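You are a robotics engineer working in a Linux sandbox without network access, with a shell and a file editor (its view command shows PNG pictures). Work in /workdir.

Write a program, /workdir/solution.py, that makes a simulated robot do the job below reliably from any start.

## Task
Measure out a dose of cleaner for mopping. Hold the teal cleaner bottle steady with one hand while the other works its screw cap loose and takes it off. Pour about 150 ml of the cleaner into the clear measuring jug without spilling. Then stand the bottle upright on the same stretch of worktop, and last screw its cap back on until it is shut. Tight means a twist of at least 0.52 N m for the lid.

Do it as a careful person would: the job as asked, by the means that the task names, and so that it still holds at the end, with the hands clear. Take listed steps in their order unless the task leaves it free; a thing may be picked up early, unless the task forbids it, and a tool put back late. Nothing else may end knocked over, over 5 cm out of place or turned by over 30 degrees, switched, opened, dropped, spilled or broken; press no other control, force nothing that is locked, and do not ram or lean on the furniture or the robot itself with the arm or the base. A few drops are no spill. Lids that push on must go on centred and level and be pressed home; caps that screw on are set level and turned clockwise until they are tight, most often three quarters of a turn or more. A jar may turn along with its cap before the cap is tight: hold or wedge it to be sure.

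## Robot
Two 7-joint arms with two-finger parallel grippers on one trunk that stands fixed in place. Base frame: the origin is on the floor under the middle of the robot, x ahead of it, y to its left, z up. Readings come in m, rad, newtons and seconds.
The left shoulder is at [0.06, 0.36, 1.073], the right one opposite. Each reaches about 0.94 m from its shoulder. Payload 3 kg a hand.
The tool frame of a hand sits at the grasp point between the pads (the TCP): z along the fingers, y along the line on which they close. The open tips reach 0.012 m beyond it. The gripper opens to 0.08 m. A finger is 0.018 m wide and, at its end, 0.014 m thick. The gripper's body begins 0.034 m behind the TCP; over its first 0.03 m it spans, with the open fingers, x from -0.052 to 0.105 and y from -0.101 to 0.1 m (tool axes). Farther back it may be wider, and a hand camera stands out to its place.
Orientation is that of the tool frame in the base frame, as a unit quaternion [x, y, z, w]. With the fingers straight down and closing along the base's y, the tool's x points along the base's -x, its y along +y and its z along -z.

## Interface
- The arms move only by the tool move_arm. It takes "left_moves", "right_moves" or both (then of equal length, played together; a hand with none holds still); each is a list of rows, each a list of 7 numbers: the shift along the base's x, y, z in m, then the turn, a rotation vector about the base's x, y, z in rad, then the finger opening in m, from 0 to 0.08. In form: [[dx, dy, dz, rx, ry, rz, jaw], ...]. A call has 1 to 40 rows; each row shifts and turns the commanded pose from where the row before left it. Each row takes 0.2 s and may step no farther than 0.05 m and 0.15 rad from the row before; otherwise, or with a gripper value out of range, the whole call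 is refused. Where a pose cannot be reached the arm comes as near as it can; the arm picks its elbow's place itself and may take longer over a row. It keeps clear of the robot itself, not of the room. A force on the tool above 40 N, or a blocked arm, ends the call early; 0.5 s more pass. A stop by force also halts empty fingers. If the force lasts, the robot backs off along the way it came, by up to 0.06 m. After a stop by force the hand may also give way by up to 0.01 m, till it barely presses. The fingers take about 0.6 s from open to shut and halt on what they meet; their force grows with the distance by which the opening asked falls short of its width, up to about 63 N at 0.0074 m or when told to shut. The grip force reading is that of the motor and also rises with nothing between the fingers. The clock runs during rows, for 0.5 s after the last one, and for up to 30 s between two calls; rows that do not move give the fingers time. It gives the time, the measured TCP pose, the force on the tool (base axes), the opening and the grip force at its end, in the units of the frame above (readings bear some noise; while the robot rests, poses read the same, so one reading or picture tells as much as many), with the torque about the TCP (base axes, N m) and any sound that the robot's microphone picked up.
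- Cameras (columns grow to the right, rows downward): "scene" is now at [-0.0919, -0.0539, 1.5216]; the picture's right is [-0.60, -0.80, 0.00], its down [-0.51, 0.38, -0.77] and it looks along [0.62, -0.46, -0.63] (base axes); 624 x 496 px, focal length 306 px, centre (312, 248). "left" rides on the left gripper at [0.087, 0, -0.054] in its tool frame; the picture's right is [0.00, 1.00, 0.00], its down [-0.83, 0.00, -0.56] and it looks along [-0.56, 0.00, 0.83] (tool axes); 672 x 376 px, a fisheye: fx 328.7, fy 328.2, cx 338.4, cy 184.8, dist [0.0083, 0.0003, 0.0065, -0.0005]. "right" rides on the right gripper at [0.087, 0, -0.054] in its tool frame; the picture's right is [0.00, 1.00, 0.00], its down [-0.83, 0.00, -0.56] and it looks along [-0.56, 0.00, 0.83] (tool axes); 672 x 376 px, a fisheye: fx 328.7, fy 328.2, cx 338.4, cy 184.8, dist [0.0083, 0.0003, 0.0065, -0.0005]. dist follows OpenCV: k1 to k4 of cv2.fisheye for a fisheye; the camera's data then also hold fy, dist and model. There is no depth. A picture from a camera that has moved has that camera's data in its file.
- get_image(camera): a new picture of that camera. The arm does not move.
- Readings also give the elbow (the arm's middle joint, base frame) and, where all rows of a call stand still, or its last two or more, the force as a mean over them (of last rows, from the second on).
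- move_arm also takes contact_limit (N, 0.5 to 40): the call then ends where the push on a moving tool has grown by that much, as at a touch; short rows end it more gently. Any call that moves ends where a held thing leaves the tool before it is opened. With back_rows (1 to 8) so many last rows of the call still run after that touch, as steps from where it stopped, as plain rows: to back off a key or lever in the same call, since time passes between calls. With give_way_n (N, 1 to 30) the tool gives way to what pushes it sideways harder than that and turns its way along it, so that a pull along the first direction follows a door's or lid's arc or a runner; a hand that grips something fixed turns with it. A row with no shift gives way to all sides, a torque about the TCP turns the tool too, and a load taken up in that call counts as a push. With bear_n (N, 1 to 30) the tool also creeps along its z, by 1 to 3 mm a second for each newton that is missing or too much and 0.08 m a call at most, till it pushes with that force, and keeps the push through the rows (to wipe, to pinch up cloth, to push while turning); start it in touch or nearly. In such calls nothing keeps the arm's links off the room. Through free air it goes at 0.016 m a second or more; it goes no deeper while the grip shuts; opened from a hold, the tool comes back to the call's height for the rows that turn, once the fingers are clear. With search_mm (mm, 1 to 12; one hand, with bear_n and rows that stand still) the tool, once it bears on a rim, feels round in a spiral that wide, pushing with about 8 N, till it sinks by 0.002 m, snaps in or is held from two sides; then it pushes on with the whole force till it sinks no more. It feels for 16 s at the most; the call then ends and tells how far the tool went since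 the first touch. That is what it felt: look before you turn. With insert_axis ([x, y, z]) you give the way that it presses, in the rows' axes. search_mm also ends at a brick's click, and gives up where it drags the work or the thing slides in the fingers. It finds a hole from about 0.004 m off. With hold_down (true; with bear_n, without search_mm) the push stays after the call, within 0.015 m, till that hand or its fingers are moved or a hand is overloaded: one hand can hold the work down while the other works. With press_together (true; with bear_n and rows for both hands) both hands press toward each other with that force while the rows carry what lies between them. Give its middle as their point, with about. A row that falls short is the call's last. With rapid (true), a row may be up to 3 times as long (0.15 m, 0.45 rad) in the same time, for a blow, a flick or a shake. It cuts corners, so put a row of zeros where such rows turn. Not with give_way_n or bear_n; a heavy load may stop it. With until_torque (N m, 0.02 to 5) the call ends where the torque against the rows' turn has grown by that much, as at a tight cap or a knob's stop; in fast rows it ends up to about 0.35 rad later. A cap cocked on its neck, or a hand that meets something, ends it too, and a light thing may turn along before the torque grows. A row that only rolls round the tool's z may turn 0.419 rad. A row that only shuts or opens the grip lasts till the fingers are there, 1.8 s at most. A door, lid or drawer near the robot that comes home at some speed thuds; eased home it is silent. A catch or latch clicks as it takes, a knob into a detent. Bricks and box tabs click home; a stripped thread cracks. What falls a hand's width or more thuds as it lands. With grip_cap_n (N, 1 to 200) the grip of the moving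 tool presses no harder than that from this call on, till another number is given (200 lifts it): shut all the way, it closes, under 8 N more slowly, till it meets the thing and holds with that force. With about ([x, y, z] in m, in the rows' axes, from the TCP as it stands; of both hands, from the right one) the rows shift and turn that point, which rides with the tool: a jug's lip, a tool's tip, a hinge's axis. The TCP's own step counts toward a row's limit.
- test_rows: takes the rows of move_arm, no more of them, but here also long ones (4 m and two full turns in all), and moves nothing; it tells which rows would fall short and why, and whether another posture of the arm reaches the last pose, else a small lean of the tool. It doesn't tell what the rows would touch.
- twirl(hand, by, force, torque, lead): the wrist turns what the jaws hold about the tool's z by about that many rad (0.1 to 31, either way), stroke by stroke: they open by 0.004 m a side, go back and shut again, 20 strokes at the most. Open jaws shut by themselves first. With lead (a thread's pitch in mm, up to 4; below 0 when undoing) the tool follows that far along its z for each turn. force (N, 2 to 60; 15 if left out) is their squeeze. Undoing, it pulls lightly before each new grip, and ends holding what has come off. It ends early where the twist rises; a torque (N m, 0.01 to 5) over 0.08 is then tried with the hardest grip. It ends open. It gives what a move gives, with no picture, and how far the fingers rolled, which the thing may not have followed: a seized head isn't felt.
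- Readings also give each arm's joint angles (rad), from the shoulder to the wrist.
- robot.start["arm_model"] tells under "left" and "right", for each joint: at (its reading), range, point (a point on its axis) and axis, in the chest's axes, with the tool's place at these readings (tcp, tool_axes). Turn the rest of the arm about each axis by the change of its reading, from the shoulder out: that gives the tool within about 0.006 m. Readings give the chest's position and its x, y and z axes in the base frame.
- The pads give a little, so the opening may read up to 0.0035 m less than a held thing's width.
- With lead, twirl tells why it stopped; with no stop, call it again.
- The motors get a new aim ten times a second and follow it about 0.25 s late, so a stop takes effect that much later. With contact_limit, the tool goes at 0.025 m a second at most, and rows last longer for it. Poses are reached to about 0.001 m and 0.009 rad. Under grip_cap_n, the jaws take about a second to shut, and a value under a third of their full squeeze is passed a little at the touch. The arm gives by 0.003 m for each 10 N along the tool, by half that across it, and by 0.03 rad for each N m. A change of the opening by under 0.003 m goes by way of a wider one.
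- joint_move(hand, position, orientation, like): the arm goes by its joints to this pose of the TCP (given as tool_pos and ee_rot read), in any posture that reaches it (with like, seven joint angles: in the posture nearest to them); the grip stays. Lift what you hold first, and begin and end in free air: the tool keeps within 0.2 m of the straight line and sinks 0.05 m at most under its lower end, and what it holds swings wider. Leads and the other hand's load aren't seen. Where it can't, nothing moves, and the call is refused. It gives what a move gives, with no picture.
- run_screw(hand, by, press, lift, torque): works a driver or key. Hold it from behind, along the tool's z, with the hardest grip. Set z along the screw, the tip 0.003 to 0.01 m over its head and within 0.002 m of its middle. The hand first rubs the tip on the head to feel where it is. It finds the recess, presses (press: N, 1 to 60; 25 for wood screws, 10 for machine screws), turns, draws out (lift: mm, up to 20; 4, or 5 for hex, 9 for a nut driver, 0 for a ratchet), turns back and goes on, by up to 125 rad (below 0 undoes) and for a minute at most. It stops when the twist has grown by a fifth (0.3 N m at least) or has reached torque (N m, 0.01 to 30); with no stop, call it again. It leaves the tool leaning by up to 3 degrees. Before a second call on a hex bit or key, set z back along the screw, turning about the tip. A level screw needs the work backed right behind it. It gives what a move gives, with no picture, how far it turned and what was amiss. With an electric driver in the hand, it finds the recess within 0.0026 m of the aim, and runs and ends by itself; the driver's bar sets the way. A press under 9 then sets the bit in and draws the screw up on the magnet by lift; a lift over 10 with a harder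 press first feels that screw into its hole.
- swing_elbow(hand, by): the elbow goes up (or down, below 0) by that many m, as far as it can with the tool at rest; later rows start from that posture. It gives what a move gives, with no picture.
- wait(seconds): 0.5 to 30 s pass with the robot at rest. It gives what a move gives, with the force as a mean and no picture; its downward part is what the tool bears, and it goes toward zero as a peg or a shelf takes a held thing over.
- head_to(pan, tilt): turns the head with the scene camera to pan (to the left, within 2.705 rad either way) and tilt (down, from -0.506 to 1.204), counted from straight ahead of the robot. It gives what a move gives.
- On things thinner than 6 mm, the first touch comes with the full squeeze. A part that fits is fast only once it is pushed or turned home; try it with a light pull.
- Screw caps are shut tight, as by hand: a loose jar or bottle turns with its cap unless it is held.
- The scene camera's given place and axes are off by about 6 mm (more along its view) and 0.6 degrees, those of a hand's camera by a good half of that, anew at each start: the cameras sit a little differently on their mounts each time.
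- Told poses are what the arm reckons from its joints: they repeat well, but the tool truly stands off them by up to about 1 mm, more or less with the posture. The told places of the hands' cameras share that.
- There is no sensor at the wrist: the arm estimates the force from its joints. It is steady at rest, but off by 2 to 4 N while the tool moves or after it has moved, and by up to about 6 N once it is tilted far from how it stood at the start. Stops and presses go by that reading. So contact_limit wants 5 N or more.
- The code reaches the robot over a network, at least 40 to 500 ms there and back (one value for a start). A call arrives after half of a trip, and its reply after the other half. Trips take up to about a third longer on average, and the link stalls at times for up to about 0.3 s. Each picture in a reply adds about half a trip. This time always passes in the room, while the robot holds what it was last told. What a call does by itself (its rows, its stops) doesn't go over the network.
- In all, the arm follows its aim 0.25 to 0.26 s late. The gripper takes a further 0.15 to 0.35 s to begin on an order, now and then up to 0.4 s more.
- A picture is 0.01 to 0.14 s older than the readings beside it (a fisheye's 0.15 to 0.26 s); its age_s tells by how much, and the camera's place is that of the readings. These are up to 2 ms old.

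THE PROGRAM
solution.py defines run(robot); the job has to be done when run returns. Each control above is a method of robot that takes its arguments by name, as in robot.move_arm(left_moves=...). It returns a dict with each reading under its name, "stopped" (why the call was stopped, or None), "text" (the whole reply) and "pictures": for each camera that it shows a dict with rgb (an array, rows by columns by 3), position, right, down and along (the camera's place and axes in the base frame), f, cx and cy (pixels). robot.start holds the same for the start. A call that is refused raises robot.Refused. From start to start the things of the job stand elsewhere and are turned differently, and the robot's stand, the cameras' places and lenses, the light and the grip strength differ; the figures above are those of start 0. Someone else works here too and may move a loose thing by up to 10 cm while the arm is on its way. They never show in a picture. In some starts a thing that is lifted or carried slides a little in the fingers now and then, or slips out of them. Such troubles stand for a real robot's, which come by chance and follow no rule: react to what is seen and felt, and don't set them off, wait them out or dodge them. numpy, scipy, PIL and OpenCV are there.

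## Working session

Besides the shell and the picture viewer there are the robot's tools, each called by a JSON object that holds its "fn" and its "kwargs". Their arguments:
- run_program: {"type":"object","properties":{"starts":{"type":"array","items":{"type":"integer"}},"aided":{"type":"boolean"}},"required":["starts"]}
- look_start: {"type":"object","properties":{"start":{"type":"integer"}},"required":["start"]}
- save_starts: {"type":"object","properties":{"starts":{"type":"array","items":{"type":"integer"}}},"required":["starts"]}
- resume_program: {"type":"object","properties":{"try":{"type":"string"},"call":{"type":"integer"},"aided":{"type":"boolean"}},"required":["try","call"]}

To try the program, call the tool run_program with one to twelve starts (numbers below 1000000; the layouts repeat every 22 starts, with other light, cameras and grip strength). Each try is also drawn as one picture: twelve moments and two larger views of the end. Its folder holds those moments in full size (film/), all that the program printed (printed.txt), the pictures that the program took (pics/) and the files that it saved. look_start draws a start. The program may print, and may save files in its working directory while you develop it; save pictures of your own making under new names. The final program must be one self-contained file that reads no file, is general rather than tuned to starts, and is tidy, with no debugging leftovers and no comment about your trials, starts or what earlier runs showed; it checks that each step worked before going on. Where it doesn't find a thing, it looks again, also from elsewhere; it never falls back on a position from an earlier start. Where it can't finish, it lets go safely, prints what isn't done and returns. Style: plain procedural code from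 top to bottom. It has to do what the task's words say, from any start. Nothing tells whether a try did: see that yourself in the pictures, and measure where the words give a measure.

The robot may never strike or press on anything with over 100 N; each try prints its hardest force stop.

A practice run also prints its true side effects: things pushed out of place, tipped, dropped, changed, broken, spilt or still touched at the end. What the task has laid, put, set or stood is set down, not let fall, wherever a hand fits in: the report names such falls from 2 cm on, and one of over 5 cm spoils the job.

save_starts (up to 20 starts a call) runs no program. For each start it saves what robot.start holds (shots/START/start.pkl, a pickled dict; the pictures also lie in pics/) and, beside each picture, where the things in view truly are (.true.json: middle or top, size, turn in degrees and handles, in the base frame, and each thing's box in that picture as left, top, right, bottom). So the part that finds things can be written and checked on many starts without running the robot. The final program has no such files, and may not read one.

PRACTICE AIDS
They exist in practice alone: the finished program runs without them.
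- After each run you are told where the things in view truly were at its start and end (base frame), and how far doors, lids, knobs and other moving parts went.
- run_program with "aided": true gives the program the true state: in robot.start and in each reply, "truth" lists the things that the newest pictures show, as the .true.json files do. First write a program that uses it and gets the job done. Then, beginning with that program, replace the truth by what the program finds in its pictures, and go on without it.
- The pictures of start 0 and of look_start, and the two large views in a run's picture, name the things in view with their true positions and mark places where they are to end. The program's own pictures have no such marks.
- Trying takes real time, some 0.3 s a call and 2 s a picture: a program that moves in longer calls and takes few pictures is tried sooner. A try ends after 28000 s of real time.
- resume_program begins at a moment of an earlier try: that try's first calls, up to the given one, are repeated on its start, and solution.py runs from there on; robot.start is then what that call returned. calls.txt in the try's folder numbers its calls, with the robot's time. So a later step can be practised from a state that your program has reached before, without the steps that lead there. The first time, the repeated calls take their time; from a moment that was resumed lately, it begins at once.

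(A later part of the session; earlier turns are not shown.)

```bash
cd /workdir && ls && ls dev runs && wc -l dev/p_*.py && cat dev/p_see.py
```

```text
dev
m0.png
m1.png
m2.png
m3.png
pics
runs
shots
solution.py
start0
summ.py
dev:
a1.py
a2.py
a3.py
a4.py
a5.py
base.py
build.py
e1.py
e2.py
e3.py
e4.py
e5.py
harness.py
lib.py
mont.py
mv.py
p_job.py
p_job_v1.py
p_plan.py
p_see.py
pads.npy
slide.py
t1.py
t10.py
t11.py
t12.py
t2.py
t3.py
t4.py
t5.py
t6.py
t7.py
t8.py
t9.py
x1.py
x2.py
x3.py
x4.py
x5.py
x6.py

runs:
003_start4
004_start4
005_start4
006_start4
007_start4
008_start4
009_start4
010_start4
011_start4
012_start4
013_start4
014_start4
015_start4
016_start0
016_start1
016_start2
016_start3
017_start0
018_start4
019_start0
019_start3
019_start5
019_start6
019_start7
019_start8
020_start10
020_start11
020_start12
020_start13
020_start14
020_start15
020_start16
020_start9
021_start9
  435 dev/p_job.py
  350 dev/p_job_v1.py
  346 dev/p_plan.py
  336 dev/p_see.py
 1467 total
from types import SimpleNamespace

import cv2
import numpy as np
from scipy.optimize import least_squares
from scipy.spatial.transform import Rotation

UP = np.array([0.0, 0.0, 1.0])
HANDS = ("left", "right")

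# Shapes, as rows of: height, half width, half thickness, squareness of the section.
BODY = [(0.0, 0.047, 0.028, 2.8), (0.008, 0.0493, 0.03, 2.8), (0.148, 0.0493, 0.03, 2.8),
        (0.162, 0.048, 0.0293, 2.7), (0.178, 0.04, 0.0236, 2.7), (0.194, 0.0304, 0.022, 2.4),
        (0.206, 0.0235, 0.0213, 2.2), (0.216, 0.018, 0.018, 2.0), (0.2265, 0.017, 0.017, 2.0)]
CAPPED = np.array(BODY + [(0.2275, 0.0193, 0.0193, 2.0), (0.2505, 0.0193, 0.0193, 2.0)])
UNCAPPED = np.array(BODY + [(0.2335, 0.0163, 0.0163, 2.0)])
JUG_HEIGHT, JUG_FOOT, FLARE = 0.145, 0.05, 0.067      # the jug is a cone whose radius grows by FLARE
JUG_FLOOR, LIQUID_RADIUS = 0.002, 0.0477            # its floor inside
# Outline of an open finger pad as its hand camera sees it (mm, across and down).
PAD = np.array([(49.6, -13.3), (39.2, -13.0), (36.6, -8.2), (36.1, -2.0), (38.4, 7.6),
                (45.9, 7.8), (53.9, -1.0)]) / 1000


def turn(vector):
    return Rotation.from_rotvec(vector).as_matrix()


def level(angle):
    """Level unit vectors at these azimuths."""
    return np.stack([np.cos(angle), np.sin(angle), np.zeros_like(angle)], -1)


def grid(*axes):
    return np.stack(np.meshgrid(*axes, indexing="ij"), -1).reshape(-1, len(axes))


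# ---------------------------------------------------------------- pictures

def lens(pic, angle):
    """How much the fisheye stretches this angle off its axis."""
    return 1 + sum(k * angle ** (2 * i + 2) for i, k in enumerate(pic["dist"]))


def project(pic, points):
    d = points - pic["position"]
    x, y, z = d @ pic["right"], d @ pic["down"], d @ pic["along"]
    if pic.get("model") == "fisheye":
        r = np.hypot(x, y) + 1e-9
        angle = np.minimum(np.arctan2(r, z), 1.5)
        scale = angle * lens(pic, angle) / r
    else:
        scale = 1 / np.maximum(z, 1e-3)
    return np.stack([pic["cx"] + pic["f"] * x * scale,
                     pic["cy"] + pic.get("fy", pic["f"]) * y * scale], -1)


def rays(pic, pixels):
    x = (pixels[..., 0] - pic["cx"]) / pic["f"]
    y = (pixels[..., 1] - pic["cy"]) / pic.get("fy", pic["f"])
    z = np.ones_like(x)
    if pic.get("model") == "fisheye":
        r = angle = np.hypot(x, y) + 1e-9
        for _ in range(5):
            angle = r / lens(pic, angle)
        z = r / np.tan(angle)
    d = np.stack([x, y, z], -1) @ np.array([pic["right"], pic["down"], pic["along"]])
    return d / np.linalg.norm(d, axis=-1, keepdims=True)


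def develop(pic):
    """Adds white-balanced colours and log brightness to a picture."""
    rgb = cv2.GaussianBlur(pic["rgb"].astype(np.float32), (0, 0), 0.7)
    grey = rgb.mean(-1)
    white = np.median(rgb[grey > np.percentile(grey, 60)], axis=0)
    colour = rgb / white
    return dict(pic, colour=colour, bright=np.log(colour.mean(-1) + 0.03))


def sample(pic, image, points):
    """The image's values where these points appear; NaN outside of the picture."""
    uv = project(pic, points).astype(np.float32)
    flat = uv.reshape(-1, uv.shape[-2], 2)
    parts = [cv2.remap(image, flat[i:i + 30000], None, cv2.INTER_LINEAR, borderValue=(np.nan,) * 4)
             for i in range(0, len(flat), 30000)]
    return np.concatenate(parts).reshape(uv.shape[:-1] + image.shape[2:])


def darker(pic, inner, outer, most):
    """By how much the inner points look darker than the outer ones, up to a limit."""
    step = sample(pic, pic["bright"], outer) - sample(pic, pic["bright"], inner)
    return np.clip(np.nan_to_num(step), -most, most)


def climb(score, best, steps):
    """Refines a maximum of score on ever finer grids."""
    around = grid(*[np.arange(-2, 3)] * len(best))
    for step in steps:
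        tries = best + around * step
        scores = score(tries)
        best = tries[scores.argmax()]
    return best, scores.max()


def mount_error(pic, tcp, axes):
    """How far a hand camera sits off its told place (tool axes), from the open pads in its view."""
    edge = np.roll(PAD, -1, 0) - PAD
    line = (PAD + np.linspace(0.15, 0.85, 5)[:, None, None] * edge).reshape(-1, 2)
    out = np.tile(edge[:, ::-1] * [-1, 1] / np.linalg.norm(edge, axis=1)[:, None], (5, 1))
    plane = np.array([(0, 1, 0), (-0.527, 0, -0.85)])
    inner, outer = [np.vstack([p, p * [-1, 1]]) @ plane for p in (line - 7e-4 * out, line + 7e-4 * out)]

    def score(shifts):
        seen = [tcp + (p - shifts[:, None]) @ axes.T for p in (inner, outer)]
        return np.tanh(darker(pic, *seen, 3.0) / 0.8).mean(-1)

    shifts = grid(*[np.arange(-0.012, 0.0121, 0.001)] * 3)
    return climb(score, shifts[score(shifts).argmax()], (5e-4, 2e-4, 1e-4))


# ---------------------------------------------------------------- fitting shapes to outlines

def teal(pic):
    """Mask of what has the colour of the bottle and its cap, with their pale edges, closed across the label."""
    red, green, blue = np.moveaxis(cv2.GaussianBlur(pic["colour"], (0, 0), 0.8) + 0.03, -1, 0)
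    depth = np.sqrt(green * blue) / red * (blue > 0.8 * green) * (blue < 1.35 * green)
    core, pale = (cv2.medianBlur((depth > least).astype(np.uint8), 3) for least in (1.4, 1.1))
    for _ in range(30):
        core = cv2.dilate(core, np.ones((3, 3))) & pale
    inner = cv2.erode(core, np.ones((3, 3))) | (depth > 1.4) & core
    tint = (green + blue) / 2 - red
    near = cv2.dilate(tint * inner, np.ones((5, 5)))
    mask = ((tint > 0.4 * near) & (near > 0)).astype(np.uint8) | inner
    return cv2.morphologyEx(mask, cv2.MORPH_CLOSE, cv2.getStructuringElement(cv2.MORPH_ELLIPSE, (15, 15)))


def blobs(mask, least):
    """Outlines of the patches of a mask, the largest first."""
    found = cv2.findContours(mask, cv2.RETR_EXTERNAL, cv2.CHAIN_APPROX_NONE)[0]
    found = sorted(found, key=cv2.contourArea, reverse=True)
    return [c[:, 0].astype(float) for c in found if cv2.contourArea(c) > least]


def outline_rays(pic, outline, count=150):
    """Rays that graze a thing: through its outline, save where the picture cuts it."""
    along = np.roll(outline, -2, 0) - np.roll(outline, 2, 0)
    outline = outline + 0.45 * along[:, ::-1] * [-1, 1] / (np.linalg.norm(along, axis=1)[:, None] + 1e-6)
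    height, width = pic["bright"].shape
    outline = outline[((outline > 2) & (outline < [width - 3, height - 3])).all(1)]
    return pic["position"], rays(pic, outline[::max(1, len(outline) // count)])


def miss(view, shape, foot, axes):
    """How far each ray passes outside of a shape; below zero where it goes through."""
    eye, way = (view[0] - foot) @ axes, view[1] @ axes
    top = shape[-1, 0]

    def distance(t):
        x, y, z = np.moveaxis(eye + t[..., None] * way[:, None], -1, 0)
        a, b, n = (np.interp(z, shape[:, 0], shape[:, k]) for k in (1, 2, 3))
        side = np.hypot(x, y) * (1 - (np.abs(x / a) ** n + np.abs(y / b) ** n + 1e-12) ** (-1 / n))
        return np.maximum(side, np.abs(z - top / 2) - top / 2)

    middle = way @ (top / 2 * UP - eye)
    for span in (top / 2 + shape[:, 1].max(), 0.012):
        t = middle[:, None] + np.linspace(-span, span, 31)
        d = distance(t)
        middle = t[np.arange(len(t)), d.argmin(1)]
    return d.min(1)


def fit(misses, guess, slack):
    """The numbers near guess that make the rays graze, and the share of rays that then do."""
    guess = np.array(guess, float)
    best = guess
    for scale in (0.008, 0.0015):
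        def residual(x):
            m = misses(x) / scale
            return np.r_[np.sign(m) * np.sqrt(np.log1p(m * m)), (x - guess) / slack]
        best = least_squares(residual, best, x_scale=slack, diff_step=None, max_nfev=25, xtol=1e-5, ftol=1e-4).x
    return best, np.mean(np.abs(misses(best)) < 0.003)


def meet(lines):
    """The point nearest to these lines (eye, direction), and its greatest distance from them."""
    across = [np.eye(3) - np.outer(way, way) for _, way in lines]
    point = np.linalg.solve(sum(across) + 1e-9 * np.eye(3), sum(m @ eye for m, (eye, _) in zip(across, lines)))
    return point, max(np.linalg.norm(m @ (point - eye)) for m, (eye, _) in zip(across, lines))


def bottle_outline(pic):
    """Outline of the largest teal patch of a picture, or None. A cap in the camera's hand is left out."""
    mask = teal(pic)
    if "cap" in pic:
        ring = 0.023 * level(np.linspace(0, 2 * np.pi, 24))
        points = pic["cap"][0] + np.vstack([ring - 0.012 * UP, ring + 0.019 * UP]) @ pic["cap"][1].T
        cv2.fillConvexPoly(mask, cv2.convexHull(project(pic, points).astype(np.int32)), 0)
    return next(iter(blobs(mask, 500)), None)


def find_bottle(pics, shape, last=None):
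    """Foot and yaw of the standing bottle, or None. Without its last foot and yaw, it takes two pictures."""
    seen = [(pic, outline) for pic in pics for outline in [bottle_outline(pic)] if outline is not None]
    if len(seen) < (1 if last else 2):
        return None
    lines = [(pic["position"], rays(pic, outline.mean(0))) for pic, outline in seen]
    views = [outline_rays(pic, outline) for pic, outline in seen]
    weights = [1.0 if pic.get("model") == "fisheye" else 0.3 for pic, _ in seen]
    feet = [meet(lines)[0] - 0.12 * UP] if len(seen) > 1 else []
    guesses = []
    if last:
        eye, way = lines[0]
        feet += [eye + way * (last[0][2] + height - eye[2]) / min(way[2], -0.2) for height in (0.11, 0.19)]
        feet = [np.r_[foot[:2], last[0][2]] for foot in feet]
        guesses = [[*last[0], last[1]]]
    guesses += [[*foot, yaw] for foot in feet for yaw in (0.0, 1.05, 2.1)]

    def misses(x):
        return np.concatenate([w * miss(v, shape, x[:3], turn(x[3] * UP)) for v, w in zip(views, weights)])

    best, share = None, 0.45
    for guess in guesses:
        found = fit(misses, guess, np.array([0.05, 0.05, 0.0005 if last else 0.05, 2.0]))
        if found[1] > share:
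            best, share = found
        if last and share > 0.7:
            break
    return None if best is None else (best[:3], best[3])


def find_top(pics, shape, foot, yaw):
    """Foot of the bottle as the outline of its top alone tells it, in pictures from close by."""
    views = []
    for pic in pics:
        outline = bottle_outline(pic)
        if outline is None:
            return None
        eye, ways = outline_rays(pic, outline, 500)
        near = np.linalg.norm(np.cross(ways, foot + 0.245 * UP - eye), axis=1) < 0.027
        if near.sum() < 30:
            return None
        views.append((eye, ways[near]))

    def misses(x):
        return 3 * np.concatenate([miss(view, shape, x, turn(yaw * UP)) for view in views])

    best, share = fit(misses, foot, np.array([0.01, 0.01, 0.003 if len(pics) > 1 else 0.0001]))
    return best if share > 0.5 else None


def find_mouth(pic, foot):
    """Foot of the open bottle as the dark ring of its mouth tells it, or None."""
    height, radius = UNCAPPED[-1, :2]
    ring = level(np.linspace(0, 2 * np.pi, 40, endpoint=False))

    def score(spots):
        middle = np.c_[spots, np.full(len(spots), foot[2] + height)][:, None]
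        return np.tanh(darker(pic, middle + (radius - 8e-4) * ring, middle + (radius + 8e-4) * ring, 3.0) / 0.6).mean(-1)

    spots = foot[:2] + grid(*[np.arange(-0.025, 0.0251, 0.001)] * 2)
    best, top = climb(score, spots[score(spots).argmax()], (4e-4, 1e-4))
    return np.r_[best, foot[2]] if top > 0.4 else None


# ---------------------------------------------------------------- worktop and jug

def find_worktop(pics, foot):
    """Front left corner of the worktop under foot and the azimuth from its front to its back."""
    length = np.arange(-0.5, 1.0, 0.02)[:, None]

    def front(tries):
        inward, right = level(tries[:, :1]), level(tries[:, :1] - np.pi / 2)
        line = foot - tries[:, 1, None, None] * inward + length * right
        return sum(darker(p, edge - 0.005 * inward, edge + 0.005 * inward, 0.2).mean(-1)
                   for p in pics for edge in (line, line - 0.03 * UP))

    tries = grid(np.arange(-1.2, 1.2, 0.012), np.arange(0.015, 0.45, 0.005))
    (angle, depth), front_score = climb(front, tries[front(tries).argmax()], (0.002, 0.001))
    inward, left = level(angle), level(angle + np.pi / 2)
    corners = foot - depth * inward + np.arange(0.02, 0.75, 0.003)[:, None] * left
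    line = corners[:, None] + np.arange(0.02, 0.55, 0.01)[:, None] * inward
    ends = sum(darker(p, line + 0.008 * left, line - 0.008 * left, 0.2).mean(-1) for p in pics)
    return corners[ends.argmax()], angle, front_score, ends.max()


def cone_edges(pic, feet, radius, heights, pixels):
    """Points just inside and just outside the outline of flaring cones: foot, far rim and flanks."""
    to_eye = pic["position"] - feet
    facing = np.arctan2(to_eye[:, 1], to_eye[:, 0])[:, None]
    graze = np.arccos(np.clip((radius + FLARE * to_eye[:, 2]) / np.hypot(*to_eye[:, :2].T), 0, 0.95))[:, None]
    arc, rise = np.linspace(-1, 1, 16), np.linspace(0.05, 0.9, 12)
    out = level(facing + np.hstack([graze * arc, np.pi + (np.pi - graze) * arc, graze + 0 * rise, -graze + 0 * rise]))
    height = np.r_[0 * arc, 1 + 0 * arc, rise, rise][:, None] * np.reshape(heights, (-1, 1, 1))
    points = feet[:, None] + (radius + FLARE * height) * out + height * UP
    sight = points - pic["position"]
    normal = np.cross(sight, np.cross(UP, out))
    normal[:, 32:] = out[:, 32:]
    normal *= np.sign(np.sum(normal * (points - points.mean(1, keepdims=True)), -1, keepdims=True))
    step = normal * (np.linalg.norm(sight, axis=-1) / np.linalg.norm(normal, axis=-1))[..., None] * pixels / pic["f"]
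    return points - step, points + step


def find_jug(pics, places):
    """Of these places, the one where the faint outline of the jug shows best, and how well."""
    def score(spots):
        feet = np.c_[spots, np.full(len(spots), places[0, 2])]
        contrasts = [darker(pic, *cone_edges(pic, feet, JUG_FOOT, JUG_HEIGHT, 2.0), 1.0) for pic in pics]
        return np.mean([np.clip(c / 0.06, -1, 1) * (np.abs(c) < 0.4) for c in contrasts], (0, 2))

    scores = score(places[:, :2])
    best, top = climb(score, places[scores.argmax(), :2], (0.002, 0.0007))
    rival = scores[np.linalg.norm(places[:, :2] - best, axis=1) > 0.04].max(initial=0)
    return np.r_[best, places[0, 2]], top, rival


def find_liquid(pic, jug):
    """Millilitres in the jug: from the outline of the dark liquid, or from the size of a first blue puddle."""
    red, _, blue = np.moveaxis(pic["colour"], -1, 0)
    tint, floor, sight = 2 * blue - 3 * red, jug + JUG_FLOOR * UP, jug - pic["position"]
    facing = np.arctan2(sight[1], sight[0])
    frame = np.array([level(facing), level(facing + np.pi / 2), 3 * sight / np.linalg.norm(sight)])

    def edges(tries):
        inner, outer = cone_edges(pic, floor + tries[:, :3] @ frame, LIQUID_RADIUS, np.abs(tries[:, 3]), 1.2)
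        return np.clip(np.nan_to_num(sample(pic, tint, inner) - sample(pic, tint, outer)), -1, 1)

    def score(tries):
        return edges(tries) @ np.r_[[1.0] * 32, [0.25] * 24]

    tries = grid(np.arange(-0.02, 0.0201, 0.002), np.arange(-0.012, 0.0121, 0.002), [0], np.arange(0, 0.06, 0.0015))
    best, _ = climb(score, tries[score(tries).argmax()], (0.001, 0.001, 5e-4, 5e-4, 2e-4, 1e-4))
    depth = abs(best[3])
    if depth > 0.002 and np.mean(edges(best[None]) > 0.15) > 0.7:
        return 1e6 * np.pi * depth * (LIQUID_RADIUS + FLARE * depth / 2) ** 2
    spots = grid(*[np.linspace(-1, 1, 41)] * 2, [0])
    spots = floor + 0.055 * spots[np.linalg.norm(spots, axis=1) < 1]
    return 20 * np.mean(sample(pic, blue - 1.3 * red, spots) > 0.03)
```

```bash
cd /workdir && cat dev/p_plan.py
```

```text
# ---------------------------------------------------------------- arms and the room

CAMERA = np.array([0.087, 0.0, -0.054])
CAMERA_DIP = 0.597
# Balls that cover a hand: x, y, z in tool axes, and radius.
HAND_BALLS = np.array([(0, 0.045, -0.008, 0.02), (0, -0.045, -0.008, 0.02), (0, 0, -0.004, 0.022),
                       (0, 0.068, -0.068, 0.039), (0, -0.068, -0.068, 0.039), (0, 0, -0.075, 0.042),
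                       (0.087, 0, -0.054, 0.022), (0, 0, -0.13, 0.055), (0, 0, -0.2, 0.062)])
RADII = np.r_[HAND_BALLS[:, 3], 0.07, 0.055, 0.07, 0.07, 0.075, 0.075, 0.075, 0.085, 0.08, 0.08, 0.08, 0.08]
JUG_REACH = 0.108       # from the jug's axis to the end of its handle
FREE_DEPTH = 0.275      # behind this, the worktop is taken to be full of other things
CAP_GRIP = 0.241        # height of the TCP on the cap, over the bottle's foot
BODY_GRIP = 0.1         # height of the TCP on the body
BODY_BACK = 0.023       # the short fingers hold the bottle this far from its axis
STAND_OFF = 0.07        # the holding hand comes in from this far
HOVER = 0.045           # the hand for the cap comes down from this far
NECK = 0.016
MOUTH = 0.248
# The lip's way into the pour: tilt in degrees, distance short of the jug's axis, height over the worktop.
LIP_WAY = np.array([(0, 0.18, 0.268), (15, 0.15, 0.28), (30, 0.105, 0.282), (45, 0.06, 0.275),
                    (55, 0.03, 0.262), (65, 0.016, 0.24), (75, 0.014, 0.21), (82, 0.016, 0.194),
                    (92, 0.018, 0.186)])


def other(hand):
    return HANDS[hand == "left"]


def wrap(angle, period=2 * np.pi):
    return (angle + period / 2) % period - period / 2


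def carried(axes, vector):
    return (axes @ np.asarray(vector)[..., None])[..., 0]


def hand_axes(azimuth, pitch, side):
    """Tool axes for fingers that point along azimuth and pitch; side 1 has the camera above, -1 below."""
    azimuth, pitch, side = (v[..., None] for v in np.broadcast_arrays(azimuth, pitch, side))
    z = level(azimuth[..., 0]) * np.cos(pitch) - UP * np.sin(pitch)
    y = level(azimuth[..., 0] - np.pi / 2) * side
    return np.stack([np.cross(y, z), y, z], -1)


def chain(arm, q):
    """TCP, tool axes, and a point and the axis of each joint, for rows of joint angles."""
    axes, shift = np.tile(np.eye(3), (len(q), 1, 1)), np.tile(arm["chest"], (len(q), 1))
    points, spins = [], []
    for i, (point, axis) in enumerate(zip(arm["point"], arm["axis"])):
        points.append(axes @ point + shift)
        spins.append(axes @ axis)
        cross = np.cross(np.eye(3), axis / np.linalg.norm(axis))
        angle = (q[:, i] - arm["at"][i])[:, None, None]
        axes = axes @ (np.eye(3) + np.sin(angle) * cross + (1 - np.cos(angle)) * (cross @ cross))
        shift = points[-1] - axes @ point
    return axes @ arm["tcp"] + shift, axes @ arm["tool_axes"].T, np.stack(points, 1), np.stack(spins, 1)


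def solve(arm, q, tcp, axes, rounds):
    """Joint angles near q for these poses, eased away from their limits, and the error that is left."""
    low, high = arm["range"].T
    for k in range(rounds + 1):
        at, now, points, spins = chain(arm, q)
        error = np.c_[tcp - at, 0.3 * Rotation.from_matrix(axes @ now.swapaxes(1, 2)).as_rotvec()]
        if k == rounds:
            return q, np.linalg.norm(error, axis=1)
        columns = np.concatenate([np.cross(spins, at[:, None] - points), 0.3 * spins], 2)
        jacobian = columns.swapaxes(1, 2)
        ease = -0.15 * ((2 * q - low - high) / (high - low)) ** 5 * (k < rounds - 2)
        wanted = (error - carried(jacobian, ease))[..., None]
        step = ease + (columns @ np.linalg.solve(jacobian @ columns + 2e-4 * np.eye(6), wanted))[..., 0]
        q = np.clip(q + step * np.minimum(1, 0.5 / (np.abs(step).max(1, keepdims=True) + 1e-9)), low, high)


def hand_balls(tcp, axes):
    return tcp[..., None, :] + HAND_BALLS[:, :3] @ axes.swapaxes(-1, -2)


def arm_balls(arm, q):
    """Centres of balls that cover the arm, in the order of RADII."""
    tcp, axes, points, spins = chain(arm, q.reshape(-1, 7))
    shoulder, elbow, wrist = points[:, 1], points[:, 3], points[:, 5]
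    flank = wrist + 0.075 * arm["axis"][0, 2] * spins[:, 5]
    bulges = [flank, flank - 0.12 * arm["axis"][0, 2] * spins[:, 4], elbow + 0.06 * spins[:, 3],
              elbow - 0.06 * spins[:, 3], shoulder + 0.07 * spins[:, 1], shoulder - 0.07 * spins[:, 1]]
    links = [wrist, (2 * wrist + elbow) / 3, (wrist + 2 * elbow) / 3, elbow, (elbow + shoulder) / 2, shoulder]
    return np.concatenate([hand_balls(tcp, axes), np.stack(bulges + links, 1)], 1).reshape(q.shape[:-1] + (-1, 3))


def on_worktop(room, points):
    """Distance from the worktop's left end, depth behind its front edge and height over it."""
    d = points - room["corner"]
    return d @ level(room["inward"] - np.pi / 2), d @ level(room["inward"]), d[..., 2]


def clearance(room, balls, bottle=None, other_arm=None):
    """The least room that an arm's balls have from the furniture, the jug, the bottle and the other arm."""
    def beyond(a, b):
        return np.hypot(np.maximum(a, 0), np.maximum(b, 0)) + np.minimum(np.maximum(a, b), 0)

    radii = RADII[:balls.shape[-2]]
    along, depth, height = on_worktop(room, balls)
    free = FREE_DEPTH
    for thing, more in ((room["jug"], 0.0), (room["bottle"], 0.08)):
        its_along, its_depth, _ = on_worktop(room, thing)
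        free = np.maximum(free, its_depth + more - 0.7 * np.maximum(np.abs(along - its_along) - 0.1, 0))
    gaps = [along + 0.22, 0.58 - depth, beyond(-depth, height), beyond(free - depth, height - 0.245)]
    stands = [(room["jug"], JUG_REACH, JUG_HEIGHT)]
    if bottle is not None:
        stands += [(foot, *size) for foot in np.atleast_2d(bottle) for size in ((0.05, 0.17), (0.022, 0.251))]
    for foot, radius, top in stands:
        gaps.append(beyond(np.linalg.norm((balls - foot)[..., :2], axis=-1) - radius, balls[..., 2] - foot[2] - top))
    if other_arm is not None:
        for centres in other_arm.reshape(-1, len(RADII), 3):
            gaps.append((np.linalg.norm(balls[..., None, :] - centres, axis=-1) - RADII).min(-1) - 0.015)
    return (np.min(gaps, 0) - radii).min(-1)


def cramped(gap):
    """A cost that rises as room runs out; what would touch is ruled out."""
    return np.clip(1 - gap / 0.05, 0, None) ** 2 + 100.0 * (gap < 0)


def strain(arm, q):
    """A cost for joints near their limits, a stretched elbow and a straight wrist."""
    low, high = arm["range"].T
    near = np.c_[np.minimum(q - low, high - q) / 0.6, (q[:, 3] - 0.45) / 0.7, np.abs(q[:, 5]) / 0.6]
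    return 2 * (np.clip(1 - near, 0, None) ** 2).sum(1)


def best_ways(arm, room, tcps, axes, costs, bottle=None, other_arm=None, start=None):
    """Ranks ways (rows of poses) by how well the arm follows them: a list of (cost, index, joint angles).

    Without start, each way is tried from several postures.
    """
    shoulder = arm["chest"] + arm["point"][1]
    wrists = tcps - 0.207 * axes[..., 2]
    rough = costs + cramped(clearance(room, hand_balls(tcps, axes), bottle, other_arm).min(1))
    rough += 100.0 * (np.linalg.norm(wrists - shoulder, axis=-1).max(1) > 0.805)
    index = np.argsort(rough)[:min(400, np.sum(rough < 100))]
    if not len(index):
        return []
    if start is None:
        seeds = np.array([(0, 0.3, 0, 1.7, j5, 1.2, j7) for j5 in (-1.5, 1.5) for j7 in (-2.3, 0.7)])
        index, q = np.repeat(index, len(seeds)), np.tile(seeds, (len(index), 1))
        aim = wrists[index, 0] - shoulder
        q[:, 0] = np.arctan2(aim[:, 1], aim[:, 0]) * arm["axis"][0, 2]
    else:
        q = np.tile(start, (len(index), 1))
    joints, worst = np.zeros((len(q), 0, 7)), np.zeros(len(q))
    for k in range(tcps.shape[1]):
        last = q
        q, error = solve(arm, q, tcps[index, k], axes[index, k], 7 if k else 30)
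        balls = arm_balls(arm, q)
        fellow = (np.linalg.norm(balls - shoulder * [1, -1, 1], axis=-1) - RADII).min(1) - 0.145
        cost = strain(arm, q) + cramped(np.minimum(clearance(room, balls, bottle, other_arm), fellow))
        keep = (error < 0.003) & (cost < 100) & ((np.abs(q - last).max(1) < 1.2) | (k == 0))
        joints = np.concatenate([joints, q[:, None]], 1)[keep]
        index, q, worst = index[keep], q[keep], np.maximum(worst, cost)[keep]
        if not len(index):
            return []
    total = worst + costs[index]
    return [(total[i], index[i], joints[i]) for i in np.argsort(total)]


# ---------------------------------------------------------------- planning the job

def hold_pose(foot, azimuth):
    """TCP and tool axes that hold the upright bottle from its narrow side."""
    axes = hand_axes(azimuth, 0.0, 1)
    return foot + BODY_GRIP * UP - BODY_BACK * axes[..., 2], axes


def pour_pose(jug, heading, tilt):
    """The bottle's foot, and its turn from upright, when tilted (degrees) along heading over the jug."""
    short, height = (np.interp(tilt, LIP_WAY[:, 0], LIP_WAY[:, k]) for k in (1, 2))
    tip = turn(np.radians(tilt) * level(heading + np.pi / 2))
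    lip = jug - short * level(heading) + height * UP
    return lip - carried(tip, MOUTH * UP + NECK * level(heading)), tip


def carry_way(room, spot, azimuth, heading, roll):
    """Feet and azimuths of the upright bottle from its spot, round the front of the jug, to the pour."""
    jug, front = room["jug"], room["inward"] + np.pi
    away = spot - jug
    begin, end = wrap(np.arctan2(away[..., 1], away[..., 0]) - front), wrap(heading + np.pi - front)
    far, near = np.linalg.norm(away[..., :2], axis=-1), LIP_WAY[0, 1] + NECK
    swing = wrap(heading + roll * np.pi / 2 - azimuth)
    lift = (LIP_WAY[0, 2] - MOUTH) * UP
    return [(jug + lift + np.asarray(far + s * (near - far))[..., None] * level(front + begin + s * (end - begin)),
             azimuth + s * swing) for s in np.linspace(0, 1, 6)]


def pour_way(room, spot, azimuth, heading, roll):
    """Poses of the holding hand from the bottle's spot into the pour."""
    poses = [hold_pose(*stand) for stand in carry_way(room, spot, azimuth, heading, roll)]
    grip, upright = hold_pose(np.zeros(3), heading + roll * np.pi / 2)
    for tilt in (25, 50, 70, 90):
        foot, tip = pour_pose(room["jug"], heading, tilt)
        poses.append((foot + carried(tip, grip), tip @ upright))
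    return poses


def stacked(poses):
    return np.stack([p[0] for p in poses], -2), np.stack([p[1] for p in poses], -3)


def from_shoulder(arm, points):
    """Azimuth of these points as seen from the arm's shoulder."""
    aim = points - arm["chest"] - arm["point"][1]
    return np.arctan2(aim[..., 1], aim[..., 0])


def cap_ways(arm, room, spots, other_arm=None):
    """Ways down onto the cap of a bottle at these spots, with the wrist in the middle of its range."""
    axes = hand_axes(from_shoulder(arm, spots) + np.pi / 4 * arm["axis"][0, 2], np.pi / 2, -1)
    poses = [(spots + (CAP_GRIP + over) * UP, axes) for over in (HOVER, 0.0)]
    return best_ways(arm, room, *stacked(poses), np.zeros(len(spots)), other_arm=other_arm)


def passing(a, b, point):
    """How near the lines from a to b come to a point."""
    way, to = b - a, point - a
    share = np.clip(np.sum(way * to, -1) / (np.sum(way * way, -1) + 1e-9), 0, 1)
    return np.linalg.norm(to - share[..., None] * way, axis=-1)


def watch_ways(arm, room, plan, pouring):
    """Poses from which this hand's camera sees jug and lip past the pouring arm, whose balls are given."""
    heading = plan["heading"]
    feet = np.array([foot for foot, _ in carry_way(room, plan["spot"], plan["azimuth"], heading, plan["roll"])])
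    around, dip, aside, far = grid(np.radians(np.arange(0, 360, 12)), [0.35, 0.5, 0.65], [-0.55, 0.55], [0.29, 0.33]).T
    eye = room["jug"] + 0.09 * UP + far[:, None] * (np.sin(dip)[:, None] * UP - np.cos(dip)[:, None] * level(around))
    axes = hand_axes(around, dip + CAMERA_DIP, -1)
    axes = turn(aside[:, None] * carried(axes, (-np.cos(CAMERA_DIP), 0, -np.sin(CAMERA_DIP)))) @ axes
    tcp = eye - carried(axes, CAMERA)
    foot, tip = pour_pose(room["jug"], heading, 75)
    body = foot + np.linspace(0.02, 0.16, 5)[:, None] * tip[:, 2]
    blockers, sizes = np.vstack([pouring[-2], pouring[-1], body]), np.r_[RADII, RADII, [0.045] * 5]
    sight = (passing(eye[:, None], room["jug"] + 0.02 * UP, blockers) - sizes).min(1)
    apart = np.linalg.norm(hand_balls(tcp, axes)[:, :, None] - body, axis=-1).min((1, 2)) - 0.11
    along, depth, _ = on_worktop(room, tcp)
    costs = (cramped(sight - 0.04) + cramped(apart) + 0.5 * np.abs(np.cos(around - heading)) + np.abs(dip - 0.5)
             + 2 * (far - 0.3) + 0.3 * ((along > 0.72) | (depth < 0.04)))
    return best_ways(arm, room, tcp[:, None], axes[:, None], costs, feet, pouring)


def plan_job(arms, room, bottle, holders=HANDS, held=None):
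    """Chooses the hand that holds, the spot where the bottle is opened and shut, and the way to pour.

    With held (joint angles and azimuth) the bottle is in the hand already and keeps its spot.
    """
    places = grid(np.arange(0.09, 0.69, 0.03), [0.08, 0.13])
    spots = room["corner"] + places[:, :1] * level(room["inward"] - np.pi / 2) + places[:, 1:] * level(room["inward"])
    near = np.linalg.norm(bottle - room["jug"])
    spots = spots[(passing(bottle, spots, room["jug"]) > min(0.165, near - 0.003))
                  & (np.linalg.norm(spots - room["jug"], axis=1) > 0.17)]
    if held:
        spots = bottle[None]
    plans = []
    for holder in holders:
        capping = {i: cost for cost, i, _ in cap_ways(arms[other(holder)], room, spots)[::-1]}
        if not capping:
            continue
        headings = room["inward"] + np.radians(np.arange(-90, 91, 15))
        choices = grid(sorted(capping), headings, [-1, 1], [0] if held else [-0.8, -0.4, 0, 0.4, 0.8])
        spot, (heading, roll, swing) = spots[choices[:, 0].astype(int)], choices[:, 1:].T
        azimuth = held[1] + 0 * swing if held else heading + roll * np.pi / 2 - swing
        costs = (np.array([capping[i] for i in choices[:, 0]]) + 0.1 * np.abs(wrap(heading + roll * np.pi / 2 - azimuth))
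                 + 0.3 * np.linalg.norm(spot - bottle, axis=1) + 0.1 * np.abs(heading - room["inward"]))
        tcp, axes = hold_pose(spot, azimuth)
        poses = [(tcp - STAND_OFF * axes[..., 2], axes), (tcp, axes)] + pour_way(room, spot, azimuth, heading, roll)
        ways = best_ways(arms[holder], room, *stacked(poses[2:] if held else poses), costs, start=held and held[0])
        for cost, i, joints in {way[1]: way for way in ways[::-1]}.values():
            plans.append(dict(cost=cost, holder=holder, capper=other(holder), spot=spot[i], azimuth=azimuth[i],
                              heading=heading[i], roll=roll[i], joints=joints))
    whole = []
    for plan in sorted(plans, key=lambda plan: plan["cost"])[:40]:
        if len(whole) >= 4 and plan["cost"] > min(p["cost"] for p in whole) - 0.3:
            break
        arm, balls = arms[plan["capper"]], arm_balls(arms[plan["holder"]], plan["joints"])
        capping = cap_ways(arm, room, plan["spot"][None], balls[:2])
        watching = capping and watch_ways(arm, room, plan, balls)
        if watching:
            cost = plan["cost"] + 0.5 * capping[0][0] + 0.5 * watching[0][0]
            whole.append(dict(plan, cost=cost, over_cap=capping[0][2][0], watch=watching[0][2][0]))
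    return sorted(whole, key=lambda plan: plan["cost"])


def plan_fetch(arms, room, foot, yaw, plan):
    """The hand and the way that take the bottle by its cap to the planned spot and, if they can, turn it."""
    needed = wrap(plan["azimuth"] - yaw, np.pi)
    options = []
    for hand, arm in arms.items():
        aside, pitch, by = grid(np.radians(np.arange(-180, 180, 20)), np.radians([90, 70, 50, 30]),
                                [needed, needed - np.copysign(np.pi, needed), 0.0]).T
        azimuth = from_shoulder(arm, foot) + aside
        poses = [(foot + share * (plan["spot"] - foot) + CAP_GRIP * UP + 0 * by[:, None],
                  hand_axes(azimuth + max(0, 1.25 * share - 0.25) * by, pitch, -1)) for share in np.linspace(0, 1, 6)]
        ends = [(tcp - HOVER * axes[..., 2], axes) for tcp, axes in (poses[0], poses[-1])]
        tcps, axes = stacked(ends[:1] + poses + ends[1:])
        unturned = np.abs(wrap(by - needed, np.pi)) > 0.1
        costs = 0.1 * np.abs(by) + 0.6 * (np.pi / 2 - pitch) + 2.0 * unturned + 0.05 * np.abs(aside)
        costs += 100.0 * (unturned & (np.linalg.norm(plan["spot"] - foot) < 0.03))
        for cost, i, joints in best_ways(arm, room, tcps, axes, costs)[:1]:
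            options.append(dict(cost=cost, hand=hand, joints=joints, tcps=tcps[i], axes=axes[i]))
    return min(options, key=lambda option: option["cost"], default=None)


def parking(arm, room, q, bottle, other_arm):
    """Joint angles, near q, with the hand high up and out of the way of the other arm's balls."""
    azimuth, far, high = grid(np.radians(np.arange(-90, 91, 15)), [0.3, 0.38, 0.46], [0.27, 0.36]).T
    tcp = arm["chest"] + arm["point"][1] + far[:, None] * level(azimuth) + high[:, None] * UP
    costs = np.linalg.norm(tcp - chain(arm, q[None])[0], axis=1)
    ways = best_ways(arm, room, tcp[:, None], hand_axes(azimuth, np.pi / 2, -1)[:, None], costs, bottle, other_arm)
    return ways[0][2][0] if ways else None


def route(arm, room, start, goal, bottle, other_arm, seed=0):
    """Corners of a free way through joint space from start to goal, or None."""
    def gaps(q):
        balls = arm_balls(arm, q)
        hand = balls[..., :len(HAND_BALLS), :]
        own = np.minimum(np.linalg.norm((hand - balls[..., -1:, :])[..., :2], axis=-1) - 0.17, hand[..., 0] - 0.1)
        return np.minimum(clearance(room, balls, bottle, other_arm), np.minimum(own, hand[..., 2] - room["corner"][2]).min(-1))

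    random = np.random.default_rng(seed)
    share = np.linspace(0, 1, 9)[1:, None]
    ends = gaps(np.array([start, goal]))
    ramp = np.minimum(np.minimum(ends[0] + np.linspace(0, 0.2, 24), ends[1] + np.linspace(0.2, 0, 24)), 0.025)
    best = start + np.array([[1 / 3], [2 / 3]]) * (goal - start)
    if not seed and (gaps(np.linspace(start, goal, 25)[1:]) > ramp - 0.003).all():
        return [start, goal]
    for count, spread in [(700, 0.6)] + [(150, spread) for spread in (0.4, 0.3, 0.25, 0.2, 0.15, 0.15, 0.1, 0.1)]:
        noise = 0.7 * random.normal(size=(count, 1, 7)) + 0.7 * random.normal(size=(count, 2, 7))
        vias = np.clip(best + noise * np.linspace(0, spread, count)[:, None, None], *(arm["range"] + [0.1, -0.1]).T)
        corners = np.concatenate([np.tile(start, (count, 1, 1)), vias, np.tile(goal, (count, 1, 1))], 1)
        legs = np.diff(corners, axis=1)
        gap = gaps((corners[:, :-1, None] + share * legs[:, :, None]).reshape(count, 24, 7))
        lack = np.maximum(ramp - gap, 0).max(1)
        costs = np.linalg.norm(legs, axis=-1).sum(1) + 4 * (np.clip(1 - gap / 0.06, 0, None) ** 2).mean(1)
        costs += lack * 15 / spread
        best, short = vias[costs.argmin()], lack[costs.argmin()]
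    return [start, *best, goal] if short < 0.012 else None
```

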